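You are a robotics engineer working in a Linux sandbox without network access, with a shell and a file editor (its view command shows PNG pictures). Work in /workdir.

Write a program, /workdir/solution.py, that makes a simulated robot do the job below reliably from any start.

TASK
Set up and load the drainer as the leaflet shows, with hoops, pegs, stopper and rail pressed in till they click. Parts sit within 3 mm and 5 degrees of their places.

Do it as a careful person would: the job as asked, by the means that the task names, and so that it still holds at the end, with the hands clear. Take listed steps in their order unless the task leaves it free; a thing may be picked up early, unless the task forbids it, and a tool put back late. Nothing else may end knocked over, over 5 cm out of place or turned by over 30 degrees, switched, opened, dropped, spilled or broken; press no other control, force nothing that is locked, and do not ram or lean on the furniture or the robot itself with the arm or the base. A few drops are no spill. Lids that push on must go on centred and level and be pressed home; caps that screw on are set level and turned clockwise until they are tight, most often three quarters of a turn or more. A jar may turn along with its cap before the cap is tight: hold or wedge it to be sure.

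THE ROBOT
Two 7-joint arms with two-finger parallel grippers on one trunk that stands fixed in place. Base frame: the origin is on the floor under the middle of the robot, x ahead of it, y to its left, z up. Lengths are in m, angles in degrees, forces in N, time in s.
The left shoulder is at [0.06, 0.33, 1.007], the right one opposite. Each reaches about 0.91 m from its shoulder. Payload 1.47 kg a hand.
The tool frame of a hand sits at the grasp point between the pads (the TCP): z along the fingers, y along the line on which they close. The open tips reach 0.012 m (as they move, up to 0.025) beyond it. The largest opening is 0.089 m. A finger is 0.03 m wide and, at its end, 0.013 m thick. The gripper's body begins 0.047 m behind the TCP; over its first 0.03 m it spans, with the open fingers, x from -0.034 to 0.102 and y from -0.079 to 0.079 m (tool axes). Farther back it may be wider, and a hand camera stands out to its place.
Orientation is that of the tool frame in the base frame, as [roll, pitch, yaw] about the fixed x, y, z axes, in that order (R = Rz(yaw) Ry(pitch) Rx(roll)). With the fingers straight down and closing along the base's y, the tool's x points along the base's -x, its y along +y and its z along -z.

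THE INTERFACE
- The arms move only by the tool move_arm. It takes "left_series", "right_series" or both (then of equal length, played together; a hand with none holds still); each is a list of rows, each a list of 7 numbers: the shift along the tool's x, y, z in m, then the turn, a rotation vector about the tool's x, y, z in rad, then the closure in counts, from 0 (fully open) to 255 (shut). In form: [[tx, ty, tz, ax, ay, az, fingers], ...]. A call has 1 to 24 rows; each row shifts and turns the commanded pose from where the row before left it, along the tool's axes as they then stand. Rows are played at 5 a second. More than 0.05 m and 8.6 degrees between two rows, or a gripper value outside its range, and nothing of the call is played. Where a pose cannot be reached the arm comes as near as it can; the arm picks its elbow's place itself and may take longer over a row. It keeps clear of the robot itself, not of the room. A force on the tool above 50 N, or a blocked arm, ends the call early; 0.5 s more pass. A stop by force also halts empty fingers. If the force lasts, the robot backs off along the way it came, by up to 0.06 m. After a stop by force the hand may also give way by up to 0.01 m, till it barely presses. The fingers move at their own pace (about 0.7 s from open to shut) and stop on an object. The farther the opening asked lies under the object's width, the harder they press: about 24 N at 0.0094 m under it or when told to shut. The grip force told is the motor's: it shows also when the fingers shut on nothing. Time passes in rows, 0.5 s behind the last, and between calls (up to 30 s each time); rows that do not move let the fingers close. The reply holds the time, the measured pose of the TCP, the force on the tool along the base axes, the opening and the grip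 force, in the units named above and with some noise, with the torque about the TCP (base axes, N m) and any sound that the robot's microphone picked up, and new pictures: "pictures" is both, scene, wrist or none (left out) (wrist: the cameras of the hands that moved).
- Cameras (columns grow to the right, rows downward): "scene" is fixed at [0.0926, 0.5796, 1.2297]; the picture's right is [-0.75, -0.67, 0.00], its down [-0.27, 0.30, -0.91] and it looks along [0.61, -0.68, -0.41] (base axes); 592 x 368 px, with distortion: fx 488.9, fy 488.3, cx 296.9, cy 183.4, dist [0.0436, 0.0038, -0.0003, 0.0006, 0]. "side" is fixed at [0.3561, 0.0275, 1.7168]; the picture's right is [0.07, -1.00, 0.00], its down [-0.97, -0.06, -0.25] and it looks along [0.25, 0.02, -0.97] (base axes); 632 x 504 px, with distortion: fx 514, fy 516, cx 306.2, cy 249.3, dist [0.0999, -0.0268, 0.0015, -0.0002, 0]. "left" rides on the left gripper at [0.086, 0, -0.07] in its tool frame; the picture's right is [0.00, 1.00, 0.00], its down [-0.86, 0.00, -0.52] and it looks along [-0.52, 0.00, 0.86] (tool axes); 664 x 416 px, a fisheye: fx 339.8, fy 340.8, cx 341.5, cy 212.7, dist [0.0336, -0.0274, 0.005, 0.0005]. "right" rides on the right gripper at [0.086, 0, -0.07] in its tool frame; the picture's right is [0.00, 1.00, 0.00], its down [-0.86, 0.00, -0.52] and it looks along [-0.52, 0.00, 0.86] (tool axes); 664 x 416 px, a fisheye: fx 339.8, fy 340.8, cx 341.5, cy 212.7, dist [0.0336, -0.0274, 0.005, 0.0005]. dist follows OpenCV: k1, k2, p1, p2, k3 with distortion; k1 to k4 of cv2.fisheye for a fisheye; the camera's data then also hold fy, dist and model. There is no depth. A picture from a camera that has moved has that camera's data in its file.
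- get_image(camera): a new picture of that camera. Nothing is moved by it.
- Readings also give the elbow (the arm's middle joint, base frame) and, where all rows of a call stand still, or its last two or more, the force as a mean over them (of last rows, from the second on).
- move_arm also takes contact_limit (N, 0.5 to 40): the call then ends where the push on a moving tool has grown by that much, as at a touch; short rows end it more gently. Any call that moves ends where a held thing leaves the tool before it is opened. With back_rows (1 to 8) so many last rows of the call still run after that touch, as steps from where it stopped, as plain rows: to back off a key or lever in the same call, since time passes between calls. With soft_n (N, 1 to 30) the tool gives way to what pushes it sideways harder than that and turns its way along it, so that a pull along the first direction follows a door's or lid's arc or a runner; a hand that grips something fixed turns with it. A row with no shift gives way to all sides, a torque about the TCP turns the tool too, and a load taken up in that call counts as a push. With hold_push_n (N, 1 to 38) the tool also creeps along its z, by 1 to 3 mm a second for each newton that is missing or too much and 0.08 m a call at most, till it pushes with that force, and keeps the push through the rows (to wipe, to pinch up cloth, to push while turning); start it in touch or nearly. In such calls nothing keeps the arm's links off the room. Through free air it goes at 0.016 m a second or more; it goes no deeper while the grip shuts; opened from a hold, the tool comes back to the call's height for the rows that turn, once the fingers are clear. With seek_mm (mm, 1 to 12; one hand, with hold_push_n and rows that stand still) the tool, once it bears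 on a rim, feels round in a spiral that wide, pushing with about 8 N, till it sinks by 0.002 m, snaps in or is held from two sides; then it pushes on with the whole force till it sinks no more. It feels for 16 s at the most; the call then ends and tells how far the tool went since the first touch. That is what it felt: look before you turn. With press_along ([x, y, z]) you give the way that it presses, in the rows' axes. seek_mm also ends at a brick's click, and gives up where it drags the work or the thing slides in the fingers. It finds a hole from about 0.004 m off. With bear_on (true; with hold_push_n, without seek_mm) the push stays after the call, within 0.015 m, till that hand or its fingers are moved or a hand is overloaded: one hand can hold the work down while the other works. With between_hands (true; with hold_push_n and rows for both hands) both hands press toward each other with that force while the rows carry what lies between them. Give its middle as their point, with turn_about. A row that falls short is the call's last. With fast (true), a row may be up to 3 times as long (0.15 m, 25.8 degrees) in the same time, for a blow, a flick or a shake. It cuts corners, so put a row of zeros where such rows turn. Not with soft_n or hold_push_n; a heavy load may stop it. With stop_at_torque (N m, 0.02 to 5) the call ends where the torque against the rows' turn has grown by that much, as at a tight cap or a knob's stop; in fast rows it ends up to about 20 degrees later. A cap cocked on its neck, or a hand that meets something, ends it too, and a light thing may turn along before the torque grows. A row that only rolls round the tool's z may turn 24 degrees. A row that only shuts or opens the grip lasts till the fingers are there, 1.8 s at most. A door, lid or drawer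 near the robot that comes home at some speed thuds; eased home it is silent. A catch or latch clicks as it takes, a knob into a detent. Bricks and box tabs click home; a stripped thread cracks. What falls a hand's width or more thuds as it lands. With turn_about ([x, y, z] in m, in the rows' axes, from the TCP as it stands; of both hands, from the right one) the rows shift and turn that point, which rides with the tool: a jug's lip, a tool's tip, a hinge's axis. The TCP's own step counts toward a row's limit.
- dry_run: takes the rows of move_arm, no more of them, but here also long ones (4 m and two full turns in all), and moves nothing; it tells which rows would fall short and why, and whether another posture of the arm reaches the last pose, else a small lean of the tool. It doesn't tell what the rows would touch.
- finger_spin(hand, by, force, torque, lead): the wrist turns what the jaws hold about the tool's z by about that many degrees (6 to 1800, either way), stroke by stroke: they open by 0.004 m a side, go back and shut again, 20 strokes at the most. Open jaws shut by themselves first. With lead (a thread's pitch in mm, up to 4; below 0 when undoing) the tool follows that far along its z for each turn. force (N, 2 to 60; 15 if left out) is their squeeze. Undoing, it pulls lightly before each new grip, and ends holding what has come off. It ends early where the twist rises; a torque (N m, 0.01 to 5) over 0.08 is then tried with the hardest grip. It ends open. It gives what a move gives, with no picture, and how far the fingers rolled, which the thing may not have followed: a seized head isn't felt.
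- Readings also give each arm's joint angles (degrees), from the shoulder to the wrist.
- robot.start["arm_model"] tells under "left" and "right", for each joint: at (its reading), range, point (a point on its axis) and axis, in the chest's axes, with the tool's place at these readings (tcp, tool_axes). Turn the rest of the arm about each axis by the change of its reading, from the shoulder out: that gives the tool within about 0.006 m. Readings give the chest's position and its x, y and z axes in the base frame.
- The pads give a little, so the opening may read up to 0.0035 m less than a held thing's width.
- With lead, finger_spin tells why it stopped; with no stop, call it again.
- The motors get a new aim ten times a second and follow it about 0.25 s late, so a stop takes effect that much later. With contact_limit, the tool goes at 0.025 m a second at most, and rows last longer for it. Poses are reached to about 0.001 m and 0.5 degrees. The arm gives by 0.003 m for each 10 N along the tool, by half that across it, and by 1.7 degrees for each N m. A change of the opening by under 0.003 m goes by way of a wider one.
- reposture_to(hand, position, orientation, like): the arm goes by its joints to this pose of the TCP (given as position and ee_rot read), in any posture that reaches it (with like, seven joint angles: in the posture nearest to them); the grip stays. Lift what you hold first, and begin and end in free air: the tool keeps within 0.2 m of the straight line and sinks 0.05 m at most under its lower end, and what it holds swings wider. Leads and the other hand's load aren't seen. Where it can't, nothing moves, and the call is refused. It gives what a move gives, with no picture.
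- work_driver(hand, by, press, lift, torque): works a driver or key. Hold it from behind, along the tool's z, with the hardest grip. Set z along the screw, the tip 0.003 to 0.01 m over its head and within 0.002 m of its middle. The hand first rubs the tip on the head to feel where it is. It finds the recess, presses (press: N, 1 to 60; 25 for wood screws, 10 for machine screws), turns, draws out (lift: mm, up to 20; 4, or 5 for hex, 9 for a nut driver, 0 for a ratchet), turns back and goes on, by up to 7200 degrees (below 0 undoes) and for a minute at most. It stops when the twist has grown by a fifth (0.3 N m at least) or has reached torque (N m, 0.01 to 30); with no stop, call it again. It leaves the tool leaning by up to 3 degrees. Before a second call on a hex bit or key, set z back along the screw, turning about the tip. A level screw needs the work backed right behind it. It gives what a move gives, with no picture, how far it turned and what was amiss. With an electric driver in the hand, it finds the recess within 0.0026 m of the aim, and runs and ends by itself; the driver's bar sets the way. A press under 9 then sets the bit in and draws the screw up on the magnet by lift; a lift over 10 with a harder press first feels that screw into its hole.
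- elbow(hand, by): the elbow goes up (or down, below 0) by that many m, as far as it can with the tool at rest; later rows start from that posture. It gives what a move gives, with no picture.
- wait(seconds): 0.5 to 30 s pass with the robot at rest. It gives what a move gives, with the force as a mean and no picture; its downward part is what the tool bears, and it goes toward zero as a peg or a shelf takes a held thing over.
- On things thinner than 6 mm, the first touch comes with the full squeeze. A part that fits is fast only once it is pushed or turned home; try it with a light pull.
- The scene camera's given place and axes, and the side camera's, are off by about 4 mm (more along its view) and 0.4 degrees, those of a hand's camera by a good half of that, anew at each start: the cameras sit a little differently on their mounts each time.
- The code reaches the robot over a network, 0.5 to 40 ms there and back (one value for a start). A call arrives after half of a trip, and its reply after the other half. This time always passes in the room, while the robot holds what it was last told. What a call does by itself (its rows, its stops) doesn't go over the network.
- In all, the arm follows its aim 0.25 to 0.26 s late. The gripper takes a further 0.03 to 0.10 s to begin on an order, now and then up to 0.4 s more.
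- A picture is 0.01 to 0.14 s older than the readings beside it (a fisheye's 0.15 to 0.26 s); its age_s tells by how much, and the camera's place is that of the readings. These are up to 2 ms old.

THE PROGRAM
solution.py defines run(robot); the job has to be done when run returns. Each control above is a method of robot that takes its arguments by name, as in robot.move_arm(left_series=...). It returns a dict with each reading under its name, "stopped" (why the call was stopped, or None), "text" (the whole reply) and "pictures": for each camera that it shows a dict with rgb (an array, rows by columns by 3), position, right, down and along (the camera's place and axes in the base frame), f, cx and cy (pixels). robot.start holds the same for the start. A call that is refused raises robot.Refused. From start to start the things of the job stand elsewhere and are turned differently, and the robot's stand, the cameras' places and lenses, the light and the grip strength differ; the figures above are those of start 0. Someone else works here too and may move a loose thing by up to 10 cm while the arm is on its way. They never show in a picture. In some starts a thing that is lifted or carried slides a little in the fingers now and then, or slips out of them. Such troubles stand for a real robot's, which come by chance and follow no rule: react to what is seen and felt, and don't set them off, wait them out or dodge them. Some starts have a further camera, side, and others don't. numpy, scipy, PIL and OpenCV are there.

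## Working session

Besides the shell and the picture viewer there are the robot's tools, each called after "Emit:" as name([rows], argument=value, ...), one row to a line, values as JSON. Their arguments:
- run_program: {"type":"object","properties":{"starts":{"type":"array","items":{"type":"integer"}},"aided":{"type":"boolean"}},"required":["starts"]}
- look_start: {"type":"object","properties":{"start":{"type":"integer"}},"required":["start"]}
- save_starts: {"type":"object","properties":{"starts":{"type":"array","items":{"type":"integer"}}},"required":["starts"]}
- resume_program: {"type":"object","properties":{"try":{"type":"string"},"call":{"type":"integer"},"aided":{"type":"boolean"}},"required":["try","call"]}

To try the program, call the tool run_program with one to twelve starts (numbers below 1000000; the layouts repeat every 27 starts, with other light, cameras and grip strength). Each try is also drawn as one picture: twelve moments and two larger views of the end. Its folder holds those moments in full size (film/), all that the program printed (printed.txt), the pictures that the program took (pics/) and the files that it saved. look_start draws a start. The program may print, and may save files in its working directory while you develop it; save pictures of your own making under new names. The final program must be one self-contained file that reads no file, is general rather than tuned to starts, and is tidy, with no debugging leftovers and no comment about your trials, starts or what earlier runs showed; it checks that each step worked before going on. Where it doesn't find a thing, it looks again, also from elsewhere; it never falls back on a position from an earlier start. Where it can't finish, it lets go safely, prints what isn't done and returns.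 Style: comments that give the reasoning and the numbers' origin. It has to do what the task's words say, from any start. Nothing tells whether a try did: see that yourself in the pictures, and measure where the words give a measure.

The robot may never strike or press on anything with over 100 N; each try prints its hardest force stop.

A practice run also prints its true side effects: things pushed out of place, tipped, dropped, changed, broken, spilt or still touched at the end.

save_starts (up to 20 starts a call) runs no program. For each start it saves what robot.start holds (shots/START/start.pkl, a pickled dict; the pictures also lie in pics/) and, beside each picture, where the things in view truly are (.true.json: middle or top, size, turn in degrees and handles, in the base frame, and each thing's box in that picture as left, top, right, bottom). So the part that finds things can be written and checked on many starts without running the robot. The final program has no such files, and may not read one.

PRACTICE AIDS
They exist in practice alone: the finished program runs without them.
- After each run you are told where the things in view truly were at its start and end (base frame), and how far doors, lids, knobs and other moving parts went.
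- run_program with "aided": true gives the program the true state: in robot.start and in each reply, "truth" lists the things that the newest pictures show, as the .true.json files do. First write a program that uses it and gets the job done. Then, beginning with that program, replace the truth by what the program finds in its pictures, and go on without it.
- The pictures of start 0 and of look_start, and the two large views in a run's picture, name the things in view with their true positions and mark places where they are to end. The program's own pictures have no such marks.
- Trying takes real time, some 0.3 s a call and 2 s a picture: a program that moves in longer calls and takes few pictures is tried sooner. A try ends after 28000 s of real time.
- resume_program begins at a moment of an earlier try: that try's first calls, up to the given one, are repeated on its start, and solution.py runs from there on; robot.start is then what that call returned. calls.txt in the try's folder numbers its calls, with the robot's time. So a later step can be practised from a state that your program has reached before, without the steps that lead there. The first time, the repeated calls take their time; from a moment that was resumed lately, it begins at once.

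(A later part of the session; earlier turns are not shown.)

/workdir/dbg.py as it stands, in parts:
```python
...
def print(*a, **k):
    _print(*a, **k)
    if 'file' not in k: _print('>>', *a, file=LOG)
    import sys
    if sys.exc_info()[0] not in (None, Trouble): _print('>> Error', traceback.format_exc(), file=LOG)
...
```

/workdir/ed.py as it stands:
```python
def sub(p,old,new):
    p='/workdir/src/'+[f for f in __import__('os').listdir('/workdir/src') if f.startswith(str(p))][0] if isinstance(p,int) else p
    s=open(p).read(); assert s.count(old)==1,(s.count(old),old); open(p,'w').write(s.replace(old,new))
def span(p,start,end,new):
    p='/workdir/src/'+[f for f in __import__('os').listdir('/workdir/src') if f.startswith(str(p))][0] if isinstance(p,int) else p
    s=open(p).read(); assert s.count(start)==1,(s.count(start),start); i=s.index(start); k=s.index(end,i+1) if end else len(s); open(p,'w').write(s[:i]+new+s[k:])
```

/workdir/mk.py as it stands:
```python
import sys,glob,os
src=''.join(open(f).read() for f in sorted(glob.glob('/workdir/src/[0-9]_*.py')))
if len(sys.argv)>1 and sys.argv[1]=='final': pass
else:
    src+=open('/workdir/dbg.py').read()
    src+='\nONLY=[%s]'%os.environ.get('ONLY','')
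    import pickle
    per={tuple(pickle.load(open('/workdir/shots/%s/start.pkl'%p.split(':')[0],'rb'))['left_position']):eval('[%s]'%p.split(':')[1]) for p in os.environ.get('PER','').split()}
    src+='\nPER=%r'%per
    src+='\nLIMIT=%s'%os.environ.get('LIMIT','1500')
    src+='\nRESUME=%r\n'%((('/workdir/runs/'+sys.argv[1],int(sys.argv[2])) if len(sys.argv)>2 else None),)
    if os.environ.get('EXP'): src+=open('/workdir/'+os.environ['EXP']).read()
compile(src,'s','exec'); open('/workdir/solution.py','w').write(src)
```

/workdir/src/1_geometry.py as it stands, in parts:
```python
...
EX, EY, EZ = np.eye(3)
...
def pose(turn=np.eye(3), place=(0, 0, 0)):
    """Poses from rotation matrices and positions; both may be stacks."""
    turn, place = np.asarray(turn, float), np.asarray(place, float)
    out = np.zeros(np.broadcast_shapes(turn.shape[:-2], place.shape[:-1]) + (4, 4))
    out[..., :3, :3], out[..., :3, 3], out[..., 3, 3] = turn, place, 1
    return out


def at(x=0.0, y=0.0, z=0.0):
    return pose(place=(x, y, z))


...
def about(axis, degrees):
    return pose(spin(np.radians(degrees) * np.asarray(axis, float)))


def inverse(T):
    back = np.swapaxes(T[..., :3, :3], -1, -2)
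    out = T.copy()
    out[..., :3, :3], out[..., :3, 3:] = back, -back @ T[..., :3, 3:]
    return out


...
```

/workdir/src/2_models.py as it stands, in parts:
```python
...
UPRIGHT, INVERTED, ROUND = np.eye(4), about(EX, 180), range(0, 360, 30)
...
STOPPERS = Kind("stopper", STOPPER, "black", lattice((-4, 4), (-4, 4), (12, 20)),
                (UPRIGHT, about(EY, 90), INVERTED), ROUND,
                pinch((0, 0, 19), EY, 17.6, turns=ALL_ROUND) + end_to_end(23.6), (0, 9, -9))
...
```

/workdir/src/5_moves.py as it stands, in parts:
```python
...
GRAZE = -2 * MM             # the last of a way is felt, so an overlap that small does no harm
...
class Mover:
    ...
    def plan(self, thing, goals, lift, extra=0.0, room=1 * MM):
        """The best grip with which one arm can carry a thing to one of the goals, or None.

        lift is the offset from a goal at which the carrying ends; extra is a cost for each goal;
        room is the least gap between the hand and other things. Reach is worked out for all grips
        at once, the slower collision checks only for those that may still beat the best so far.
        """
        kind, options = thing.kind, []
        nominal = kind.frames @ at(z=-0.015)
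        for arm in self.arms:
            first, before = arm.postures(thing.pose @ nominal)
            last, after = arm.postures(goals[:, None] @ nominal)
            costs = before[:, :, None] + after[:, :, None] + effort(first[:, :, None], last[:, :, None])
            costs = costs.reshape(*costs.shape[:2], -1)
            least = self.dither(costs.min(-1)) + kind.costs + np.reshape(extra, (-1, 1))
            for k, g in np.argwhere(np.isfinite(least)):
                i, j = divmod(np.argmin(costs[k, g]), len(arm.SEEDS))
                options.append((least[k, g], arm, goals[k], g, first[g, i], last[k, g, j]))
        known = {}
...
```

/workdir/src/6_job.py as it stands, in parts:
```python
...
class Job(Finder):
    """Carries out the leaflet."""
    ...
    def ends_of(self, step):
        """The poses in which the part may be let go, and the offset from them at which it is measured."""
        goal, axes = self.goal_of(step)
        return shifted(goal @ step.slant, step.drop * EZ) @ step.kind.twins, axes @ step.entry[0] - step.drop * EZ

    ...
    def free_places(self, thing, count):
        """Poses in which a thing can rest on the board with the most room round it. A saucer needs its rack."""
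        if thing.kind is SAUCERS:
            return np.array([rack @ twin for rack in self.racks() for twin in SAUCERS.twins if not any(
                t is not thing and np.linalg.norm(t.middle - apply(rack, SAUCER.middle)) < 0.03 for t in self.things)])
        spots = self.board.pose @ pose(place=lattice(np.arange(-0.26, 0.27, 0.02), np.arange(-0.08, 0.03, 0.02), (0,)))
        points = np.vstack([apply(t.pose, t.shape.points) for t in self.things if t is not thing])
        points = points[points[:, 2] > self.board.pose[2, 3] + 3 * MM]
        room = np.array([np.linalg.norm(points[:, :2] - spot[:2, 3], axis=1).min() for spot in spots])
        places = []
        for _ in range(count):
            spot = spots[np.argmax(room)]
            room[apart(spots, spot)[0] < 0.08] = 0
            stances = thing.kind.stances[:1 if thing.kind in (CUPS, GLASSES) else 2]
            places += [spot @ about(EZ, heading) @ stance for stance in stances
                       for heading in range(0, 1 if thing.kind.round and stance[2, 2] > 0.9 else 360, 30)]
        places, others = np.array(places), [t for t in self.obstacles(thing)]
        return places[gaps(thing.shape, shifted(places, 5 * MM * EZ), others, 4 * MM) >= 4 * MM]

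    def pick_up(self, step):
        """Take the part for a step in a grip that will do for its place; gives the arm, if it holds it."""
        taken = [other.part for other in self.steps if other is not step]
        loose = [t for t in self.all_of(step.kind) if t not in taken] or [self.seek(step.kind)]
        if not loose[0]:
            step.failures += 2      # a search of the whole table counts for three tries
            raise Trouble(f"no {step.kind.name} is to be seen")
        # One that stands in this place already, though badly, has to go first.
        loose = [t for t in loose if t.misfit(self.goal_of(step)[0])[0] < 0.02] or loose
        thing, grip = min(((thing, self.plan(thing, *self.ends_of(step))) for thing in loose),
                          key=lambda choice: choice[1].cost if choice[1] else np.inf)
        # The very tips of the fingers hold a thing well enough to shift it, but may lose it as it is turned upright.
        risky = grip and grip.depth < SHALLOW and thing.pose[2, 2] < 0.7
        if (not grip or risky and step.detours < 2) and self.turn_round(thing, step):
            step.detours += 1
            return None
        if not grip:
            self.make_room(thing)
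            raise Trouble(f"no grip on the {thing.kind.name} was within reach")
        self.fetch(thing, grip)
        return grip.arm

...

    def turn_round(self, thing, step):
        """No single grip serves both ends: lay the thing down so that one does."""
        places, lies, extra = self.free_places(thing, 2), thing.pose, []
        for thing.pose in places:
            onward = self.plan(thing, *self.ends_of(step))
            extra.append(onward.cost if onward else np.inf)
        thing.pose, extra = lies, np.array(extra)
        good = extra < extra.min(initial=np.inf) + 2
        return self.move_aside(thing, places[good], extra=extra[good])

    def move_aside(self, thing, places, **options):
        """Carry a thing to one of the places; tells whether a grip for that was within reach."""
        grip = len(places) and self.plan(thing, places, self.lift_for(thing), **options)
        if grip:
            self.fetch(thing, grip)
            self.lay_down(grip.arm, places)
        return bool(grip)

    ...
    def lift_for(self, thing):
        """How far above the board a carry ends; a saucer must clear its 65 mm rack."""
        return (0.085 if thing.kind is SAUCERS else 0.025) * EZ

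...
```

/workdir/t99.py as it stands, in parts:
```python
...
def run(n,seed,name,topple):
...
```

```bash
cd /workdir; export OMP_NUM_THREADS=1 OPENBLAS_NUM_THREADS=1; cat > t101.py <<'E'
import t99
from t99 import *
def quick(self, thing, step):
    places, lies, extra = self.free_places(thing, 2), thing.pose, []
    places=places[places[:,2,2]>0.9]
    for thing.pose in places:
        onward = self.plan(thing, *self.ends_of(step)); extra.append(onward.cost if onward else np.inf)
    thing.pose, extra = lies, np.array(extra); good = extra < extra.min(initial=np.inf) + 2
    return self.move_aside(thing, places[good], extra=extra[good])
Job.turn_round=quick
old=t99.scene
def scene(n,seed,name,topple):
    j,t=old(n,seed,name,topple)
    if n==18: t.pose=at(0.556,-0.006,0.752)@about(EZ,[0,180,20,160][seed%4])@STOPPERS.stances[1]
    return j,t
t99.scene=scene
for seed in range(int(sys.argv[1]),int(sys.argv[2])): t99.run(18 if 'h' in sys.argv else seed%27,seed,'stopper',True)
E
(timeout 240 python3 -u t101.py 0 4 h > /tmp/mc7.txt 2>&1 &); timeout 240 python3 -u t101.py 0 40 2>&1 | cut -c1-150; cat /tmp/mc7.txt | cut -c1-150
```

```text
stopper: no grip on the stopper was within reach
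stopper: no grip on the stopper was within reach
stopper: no grip on the stopper was within reach
0 0 FAIL f10 d0 cpu 64 stopper [ 0.68 -0.33  0.76] axis [-0.  0. -1.]
stopper: no grip on the stopper was within reach
stopper: no grip on the stopper was within reach
stopper: no grip on the stopper was within reach
1 1 FAIL f10 d0 cpu 62 stopper [ 0.52 -0.38  0.76] axis [ 0.9 -0.3  0. ]
stopper: no grip on the stopper was within reach
stopper: no grip on the stopper was within reach
stopper: no grip on the stopper was within reach
2 2 FAIL f10 d0 cpu 103 stopper [0.63 0.25 0.76] axis [0.8 0.5 0. ]
stopper: no grip on the stopper was within reach
stopper: no grip on the stopper was within reach
stopper: no grip on the stopper was within reach
18 0 FAIL f10 d0 cpu 95 stopper [ 0.56 -0.01  0.76] axis [1. 0. 0.]
18 1 OK   f0 d1 cpu 37 stoR1.1 stopper [ 0.56 -0.01  0.76] axis [-1.  0.  0.]
stopper: no grip on the stopper was within reach
stopper: no grip on the stopper was within reach
stopper: no grip on the stopper was within reach
18 2 FAIL f10 d0 cpu 106 stopper [ 0.56 -0.01  0.76] axis [0.9 0.3 0. ]
```

```bash
cd /workdir; export OMP_NUM_THREADS=1 OPENBLAS_NUM_THREADS=1; python3 - <<'E'
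from ed import *
span(6, "    def turn_round(self, thing, step):", "    def move_aside(", '''    def turn_round(self, thing, step, moves):
        """No single grip serves both ends: begin to lay the thing, in so many moves at most, so that one does."""
        places, lies, onward = self.free_places(thing, 2), thing.pose, self.ends_of(step)
        for _ in range(moves if self.plan(thing, places, self.lift_for(thing)) else 0):
            known, costs = {}, []
            for thing.pose in places:
                key = (thing.pose[:3, 2 * thing.kind.round:].round(4) + 0.0).tobytes()      # twins count as one
                known[key] = known[key] if key in known else self.plan(thing, *onward)
                costs.append(known[key].cost if known[key] else np.inf)
            thing.pose, costs = lies, np.array(costs)
            good = costs < costs.min(initial=np.inf) + 2
            if self.move_aside(thing, places[good], extra=costs[good]):
                return True
            places, onward = places[~good], (places[good], self.lift_for(thing))
        return False

''')
sub(6, "and self.turn_round(thing, step):", "and self.turn_round(thing, step, 1 if grip else 2):")
sub(6, """            places += [spot @ about(EZ, heading) @ stance for stance in stances
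                       for heading in range(0, 1 if thing.kind.round and stance[2, 2] > 0.9 else 360, 30)]
""", """            places += [spot @ about(EZ, heading) @ stance for stance in stances for heading in ROUND]
""")
sub(6, "grip = len(places) and self.plan(thing, places, self.lift_for(thing), **options)", "grip = self.plan(thing, places, self.lift_for(thing), **options)")
sub(5, """        kind, options = thing.kind, []
        nominal = kind.frames @ at(z=-0.015)
        for arm in self.arms:
""", """        if not len(goals):
            return None
        kind, options = thing.kind, []
        nominal = kind.frames @ at(z=-0.015)
        for arm in self.arms:
""")
E
grep -n "def turn_round" -A20 src/6_job.py; awk 'length>120 {print FILENAME": "FNR}' src/*.py
cat > t101.py <<'E'
import t99
from t99 import *
old=t99.scene
oplan=Job.plan
def plan(s,thing,goals,lift,*a,**k):
    if thing.kind is STOPPERS and abs(thing.pose[2,2])<0.5 and len(goals)==12 and lift[2]<0.0245 and sys._getframe(1).f_code.co_name=='turn_round': return None
    return oplan(s,thing,goals,lift,*a,**k)
Job.plan=plan
def scene(n,seed,name,topple):
    j,t=old(n,seed,name,topple)
    if 'h' in sys.argv: t.pose=at(0.556,-0.006,0.752)@about(EZ,[0,180,20,160][seed%4])@STOPPERS.stances[1]
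    return j,t
t99.scene=scene
for seed in range(int(sys.argv[1]),int(sys.argv[2])): t99.run(18 if 'h' in sys.argv else seed%27,seed,'stopper',True)
E
(timeout 270 python3 -u t101.py 0 4 h > /tmp/mc7.txt 2>&1 &); timeout 270 python3 -u t101.py 1 40 2>&1 | cut -c1-150; cat /tmp/mc7.txt | cut -c1-150
```

```text
691:    def turn_round(self, thing, step, moves):
692-        """No single grip serves both ends: begin to lay the thing, in so many moves at most, so that one does."""
693-        places, lies, onward = self.free_places(thing, 2), thing.pose, self.ends_of(step)
694-        for _ in range(moves if self.plan(thing, places, self.lift_for(thing)) else 0):
695-            known, costs = {}, []
696-            for thing.pose in places:
697-                key = (thing.pose[:3, 2 * thing.kind.round:].round(4) + 0.0).tobytes()      # twins count as one
698-                known[key] = known[key] if key in known else self.plan(thing, *onward)
699-                costs.append(known[key].cost if known[key] else np.inf)
700-            thing.pose, costs = lies, np.array(costs)
701-            good = costs < costs.min(initial=np.inf) + 2
702-            if self.move_aside(thing, places[good], extra=costs[good]):
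703-                return True
704-            places, onward = places[~good], (places[good], self.lift_for(thing))
705-        return False
706-
707-    def move_aside(self, thing, places, **options):
708-        """Carry a thing to one of the places; tells whether a grip for that was within reach."""
709-        grip = self.plan(thing, places, self.lift_for(thing), **options)
710-        if grip:
711-            self.fetch(thing, grip)
1 1 OK   f0 d1 cpu 33 stoR0.6 stopper [ 0.52 -0.38  0.76] axis [ 0.9 -0.3  0. ]
stopper: no grip on the stopper was within reach
stopper: no grip on the stopper was within reach
stopper: no grip on the stopper was within reach
2 2 FAIL f10 d0 cpu 138 stopper [0.63 0.25 0.76] axis [0.8 0.5 0. ]
```

```bash
cd /workdir; export OMP_NUM_THREADS=1 OPENBLAS_NUM_THREADS=1; cat > t102.py <<'E'
from t99 import *
mode=sys.argv[1]
j,t=scene(18 if mode=='h' else 2,2,'stopper',True); st=j.steps[-1]
if mode=='h': t.pose=at(0.556,-0.006,0.752)@about(EZ,0)@STOPPERS.stances[1]
def show(tag,P,lift,**k):
    t0=time.time(); g=j.plan(t,P,lift,**k); T=g and t.pose@inverse(g.hold)
    print(tag,len(P),g and (g.arm.side,round(g.cost,1),g.width,g.depth,T[:3,2]),'%.0fs'%(time.time()-t0),flush=True)
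P=j.free_places(t,2); up=P[P[:,2,2]>0.9]; ly=P[P[:,2,2]<0.9]; L=j.lift_for(t); print(t.middle,t.pose[:3,2],up[[0,-1],:3,3])
show('direct',*j.ends_of(st)); show('up',up,L); show('lying',ly,L); show('lying graze',ly,L,room=GRAZE)
if mode=='h':
  for p in ly[:12]:
    t.pose=p; show('from %s'%p[:3,2],up,L)
E
(timeout 200 python3 -u t102.py h > /tmp/a.txt 2>&1 &); timeout 150 python3 -u t102.py g; sleep 60; cat /tmp/a.txt
```

```text
[0.63 0.25 0.76] [0.84 0.55 0.  ] [[ 0.58 -0.07  0.75]
 [ 0.62  0.29  0.75]]
direct 12 None 5s
up 24 None 5s
lying 24 None 16s
lying graze 24 None 15s
[ 0.56 -0.01  0.76] [1. 0. 0.] [[ 0.62 -0.13  0.75]
 [ 0.62  0.29  0.75]]
direct 12 None 7s
up 24 None 8s
lying 24 ('right', np.float64(4.9), np.float64(0.023600000000000003), 0.004, array([ 0.  , -0.5 , -0.87])) 13s
lying graze 24 ('right', np.float64(4.9), np.float64(0.023600000000000003), 0.004, array([ 0.  , -0.5 , -0.87])) 13s
from [ 0. -1.  0.] 24 None 10s
from [ 0.5  -0.87  0.  ] 24 None 6s
from [ 0.87 -0.5   0.  ] 24 None 5s
from [1. 0. 0.] 24 None 7s
from [0.87 0.5  0.  ] 24 None 6s
from [0.5  0.87 0.  ] 24 None 8s
from [-0.  1.  0.] 24 ('left', np.float64(3.9), np.float64(0.0176), 0.004, array([ 0.  , -0.87, -0.5 ])) 13s
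```

```bash
cd /workdir && cmp solution.py final_v3.py && echo same && wc -l solution.py src/*.py && awk 'length>120' src/*.py | head; ps aux | grep -E "python" | grep -v grep | head
```

```text
same
  2258 solution.py
   254 src/1_geometry.py
   248 src/2_models.py
   302 src/3_vision.py
   238 src/4_arm.py
   404 src/5_moves.py
   821 src/6_job.py
  4525 total
agent    14568  0.0  0.0   7696  3196 ?        S    06:22   0:00 timeout 200 python3 -u t102.py h
```

```bash
cd /workdir && cp solution.py /tmp/sol_keep.py && python3 mk.py final && cp solution.py cand_v4.py && cp final_v3.py solution.py && diff final_v3.py cand_v4.py
```

```text
1049a1050
> GRAZE = -2 * MM             # the last of a way is felt, so an overlap that small does no harm
1287,1288c1288,1289
<             if least > 0:
<                 least = gaps(hand_shape(round(opening / MM)), places, obstacles, least).min()
---
>             if least > GRAZE:
>                 least = min(least, gaps(hand_shape(round(opening / MM)), places, obstacles, max(least, MM)).min())
1291c1292
<     def plan(self, thing, goals, lift, extra=0.0):
---
>     def plan(self, thing, goals, lift, extra=0.0, room=1 * MM):
1294,1296c1295,1297
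<         lift is the offset from a goal at which the carrying ends; extra is a
<         cost for each goal. Reach is worked out for all grips at once, the slower
<         collision checks only for those that may still beat the best so far.
---
>         lift is the offset from a goal at which the carrying ends; extra is a cost for each goal;
>         room is the least gap between the hand and other things. Reach is worked out for all grips
>         at once, the slower collision checks only for those that may still beat the best so far.
1297a1299,1300
>         if not len(goals):
>             return None
1312c1315
<             """What it costs to bring the hand that close to things; under 1 mm is too close."""
---
>             """What it costs to bring the hand that close to things."""
1317,1318c1320,1321
<                 gap = 0 if tried else self.clearance(tool, width, spare, thing)
<                 known[key] = 1.5 * (1 - gap / (8 * MM)) ** 2 if gap > 1 * MM else np.inf
---
>                 gap = -np.inf if tried else self.clearance(tool, width, spare, thing)
>                 known[key] = 1.5 * (1 - gap / (8 * MM)) ** 2 if gap > room else np.inf
1370c1373
<             if gap > -2 * MM and total < least:     # the last of the way is felt, so a graze does no harm
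---
>             if gap > GRAZE and total < least:
2076,2077c2079
<             places += [spot @ about(EZ, heading) @ stance for stance in stances
<                        for heading in range(0, 1 if thing.kind.round and stance[2, 2] > 0.9 else 360, 30)]
---
>             places += [spot @ about(EZ, heading) @ stance for stance in stances for heading in ROUND]
2094c2096
<         if (not grip or risky and step.detours < 2) and self.turn_round(thing, step):
---
>         if (not grip or risky and step.detours < 2) and self.turn_round(thing, step, 1 if grip else 2):
2135,2143c2137,2151
<     def turn_round(self, thing, step):
<         """No single grip serves both ends: lay the thing down so that one does."""
<         places, lies, extra = self.free_places(thing, 2), thing.pose, []
<         for thing.pose in places:
<             onward = self.plan(thing, *self.ends_of(step))
<             extra.append(onward.cost if onward else np.inf)
<         thing.pose, extra = lies, np.array(extra)
<         good = extra < extra.min(initial=np.inf) + 2
<         return self.move_aside(thing, places[good], extra[good])
---
>     def turn_round(self, thing, step, moves):
>         """No single grip serves both ends: begin to lay the thing, in so many moves at most, so that one does."""
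>         places, lies, onward = self.free_places(thing, 2), thing.pose, self.ends_of(step)
>         for _ in range(moves if self.plan(thing, places, self.lift_for(thing)) else 0):
>             known, costs = {}, []
>             for thing.pose in places:
>                 key = (thing.pose[:3, 2 * thing.kind.round:].round(4) + 0.0).tobytes()      # twins count as one
>                 known[key] = known[key] if key in known else self.plan(thing, *onward)
>                 costs.append(known[key].cost if known[key] else np.inf)
>             thing.pose, costs = lies, np.array(costs)
>             good = costs < costs.min(initial=np.inf) + 2
>             if self.move_aside(thing, places[good], extra=costs[good]):
>                 return True
>             places, onward = places[~good], (places[good], self.lift_for(thing))
>         return False
2145c2153
<     def move_aside(self, thing, places, extra=0.0):
---
>     def move_aside(self, thing, places, **options):
2147c2155
<         grip = len(places) and self.plan(thing, places, self.lift_for(thing), extra)
---
>         grip = self.plan(thing, places, self.lift_for(thing), **options)
2164,2165c2172,2174
<         for other in [thing, *sorted((t for t in near if near[t] < 0.1), key=near.get)]:
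<             if self.move_aside(other, self.free_places(other, 3)):
---
>         movable = [thing, *sorted((t for t in near if near[t] < 0.1), key=near.get)]
>         for room, other in itertools.product((1 * MM, GRAZE), movable):
>             if self.move_aside(other, self.free_places(other, 3), room=room):
```

```bash
cd /workdir && pkill -u agent -f t102.py; head -30 sim.py; echo ------; cat t95.py; echo -----; cat t99.py
```

```text
"""Kinematic stand-in for the robot: checks that plans exist and how long they take."""
from dev import *
import json
np.set_printoptions(precision=2,suppress=True,linewidth=200)
def layout(s):
    T=[]
    for f in glob.glob(f'/workdir/shots/{s}/pics/*.true.json'):
        d=json.load(open(f)); T+=d if isinstance(d,list) else d['things']
    S=true_things(T)
    if not any(t.kind is PARTS_BOARD for t in S):
        y=[t for t in S if t.kind is RAILS][0].c[1]+0.185; b=Thing(PARTS_BOARD,at(0.656,y,0.752)@about(EZ,-90)); S.append(b)
    b=[t for t in S if t.kind is PARTS_BOARD][0]; b.pose=at(*b.pose[:2,3],0.752)@about(EZ,-90)
    if s==11:
        d=[t for t in S if t.kind is DIVIDERS][0]; T=about(EZ,int(os.environ.get('H',0)))@about(EY,90); d.pose=shifted(T,d.c-apply(T,d.shape.middle))
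    return S
class Fake:
    class Refused(Exception): pass
    def __init__(s,n):
        s.start=pickle.load(open(f'/workdir/shots/{n}/start.pkl','rb')); s.k={h:Arm(s,h,lambda r:0) for h in('left','right')}; s.t=0; s.rep=0; s.job=None; s.worst=1
        for a in s.k.values(): a.pose=a.forward(a.joints)[0]
    def reply(s,stop=None,text=''):
        r=dict(stopped=stop,text=text,pictures=s.start['pictures'])
        for h,a in s.k.items():
            r[h+'_position']=a.pose[:3,3]; r[h+'_ee_rot']=Rotation.from_matrix(a.pose[:3,:3]).as_euler('xyz',degrees=True); r[h+'_joint angles']=np.degrees(a.joints); r[h+'_gripper_width']=a.width
        return r
    def move_arm(s,pictures=None,contact_limit=None,**kw):
        text=''; stop=None
        for h,a in s.k.items():
            rows=kw.get(h+'_series')
            if rows is None: continue
------
"""Kinematic Monte Carlo: noisy estimates, loose things shoved by up to 10 cm."""
import sim, sys
from sim import *
sim.V=False
base_layout=sim.layout
def scene(n,seed):
    rng=np.random.default_rng(seed); S=base_layout(n); note=[]
    board=[t for t in S if t.kind is PARTS_BOARD][0]; room=Thing(SURROUNDINGS,board.pose)
    for t in S:
        if t.kind in (STOPPERS,CUPS,DIVIDERS) and rng.random()<0.6:
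            first=t.pose
            for _ in range(40):
                a=rng.uniform(0,2*np.pi); d=rng.uniform(0.03,0.1); m=apply(first,t.shape.middle)
                P=at(*m+d*np.array([np.cos(a),np.sin(a),0]))@about(EZ,rng.uniform(-20,20))@at(*-m)@first
                loc=apply(inverse(board.pose)@P,t.shape.corners); on=(np.abs(loc[:,:2])<np.array(BOARD_HALF)*MM).all(1)
                if not on.all() and on.any(): continue
                P=shifted(P,(-loc[:,2].min()-(0 if on.all() else 0.012))*EZ)
                if P[0,3]<0.51 or P[0,3]>0.83: continue
                if gaps(t.shape,shifted(P,5*MM*EZ)[None],[o for o in S+[room] if o is not t],4*MM)[0]<4*MM: continue
                t.pose=P; note.append('%s%s'%(t.kind.name,t.middle.round(3))); break
    off=rng.normal(size=3)*1.2*MM
    for t in S: t.pose=shifted(t.pose,off+rng.normal(size=3)*(0.5,0.5,0.2)*MM)
    return S,note
def run(n,seed):
    S,note=scene(n,seed); sim.layout=lambda s:S
    t0=time.time(); r=Fake(n); j=SJ(r); r.job=j; j.n=n; j.costs=[]
    j.find_again=lambda *a:None
    if 'all' not in sys.argv:
        for s in j.steps[:5]:
            p=[t for t in S if t.kind is s.kind and t not in [x.part for x in j.steps]][0]
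            b=[t for t in S if t.kind is TRAY][0]; p.pose=b.pose@s.place; s.part=p; j.holders[p]=b
        j.tales={frozenset(j.holders):0}; j.steps=j.steps[:9]
    try: j.work(); j.unload(); j.let_down(); j.clear_hands()
    except Trouble as e: print('TROUBLE',e)
    print(n,seed,'done',sum(bool(s.part) for s in j.steps),'/',len(j.steps),'cpu %.0f'%(time.time()-t0),*j.costs,*note,flush=True)
if __name__=='__main__':
    a,b=int(sys.argv[1]),int(sys.argv[2])
    for seed in range(a,b): run(seed%27,seed)
-----
"""Kinematic Monte Carlo of one step: its part shoved by up to 10 cm, or toppled."""
import sim, sys
from sim import *
sim.V=False
base_layout=sim.layout
STEP={'stopper':5,'cup':7,'divider':8,'glass':11}
def scene(n,seed,name,topple):
    rng=np.random.default_rng(seed); S=base_layout(n)
    board=[t for t in S if t.kind is PARTS_BOARD][0]; room=Thing(SURROUNDINGS,board.pose)
    r=Fake(n); j=SJ(r); r.job=j; j.n=n; j.costs=[]; sim.layout=lambda s:S; j.calibrate(0,0); j.survey=lambda:None
    k=STEP[name]+(rng.integers(2) if name=='glass' else 0)
    for s in j.steps[:k]:
        p=[t for t in S if t.kind is s.kind and t not in [x.part for x in j.steps]][0]
        h=j.holder_of(s); p.pose=h.pose@s.place; s.part=p; j.holders[p]=h
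    j.tales={frozenset(t for t in j.holders if t.kind in CLICKING):0}; j.steps=j.steps[:k+1]
    t=[t for t in S if t.kind.name==name and t not in j.holders][0]; first=t.pose
    for _ in range(200):
        a=rng.uniform(0,2*np.pi); d=rng.uniform(0.03,0.1); m=apply(first,t.shape.middle)
        P=at(*m+d*np.array([np.cos(a),np.sin(a),0]))@about(EZ,rng.uniform(-20,20))@at(*-m)@first
        if topple: P=at(*m+d*np.array([np.cos(a),np.sin(a),0]))@about(EZ,rng.uniform(0,360))@t.kind.stances[rng.integers(1,len(t.kind.stances)) if name!='divider' else 0]
        loc=apply(inverse(board.pose)@P,t.shape.corners); on=(np.abs(apply(inverse(board.pose)@P,t.shape.middle)[:2])<np.array(BOARD_HALF)*MM).all()
        P=shifted(P,(-loc[:,2].min()-(0 if on else 0.012))*EZ); c=apply(P,t.shape.middle)
        if c[0]<0.51 or c[0]>0.83: continue
        if gaps(t.shape,shifted(P,3*MM*EZ)[None],[o for o in S+[room] if o is not t],2*MM)[0]<2*MM: continue
        t.pose=P; break
    t.pose=shifted(t.pose,rng.normal(size=3)*(0.5,0.5,0.4)*MM)
    j.find_again=lambda *a:None
    return j,t
def run(n,seed,name,topple):
    j,t=scene(n,seed,name,topple); note='%s %s axis %s'%(name,t.middle.round(3),t.pose[:3,2].round(1)); t0=time.time()
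    old=j.next_step
    def nxt():
        s=old()
        if s and s.failures>2: s.failures=10
        return s
    j.next_step=nxt
    try: j.work()
    except Trouble as e: print('TROUBLE',e)
    print(n,seed,'OK  ' if j.steps[-1].part else 'FAIL','f%d d%d'%(j.steps[-1].failures,j.steps[-1].detours),'cpu %.0f'%(time.time()-t0),*j.costs,note,flush=True)
if __name__=='__main__':
    a,b=int(sys.argv[1]),int(sys.argv[2]); names=sys.argv[3].split(',')
    for seed in range(a,b): run(seed%27,seed,names[seed%len(names)],'t' in sys.argv)
```

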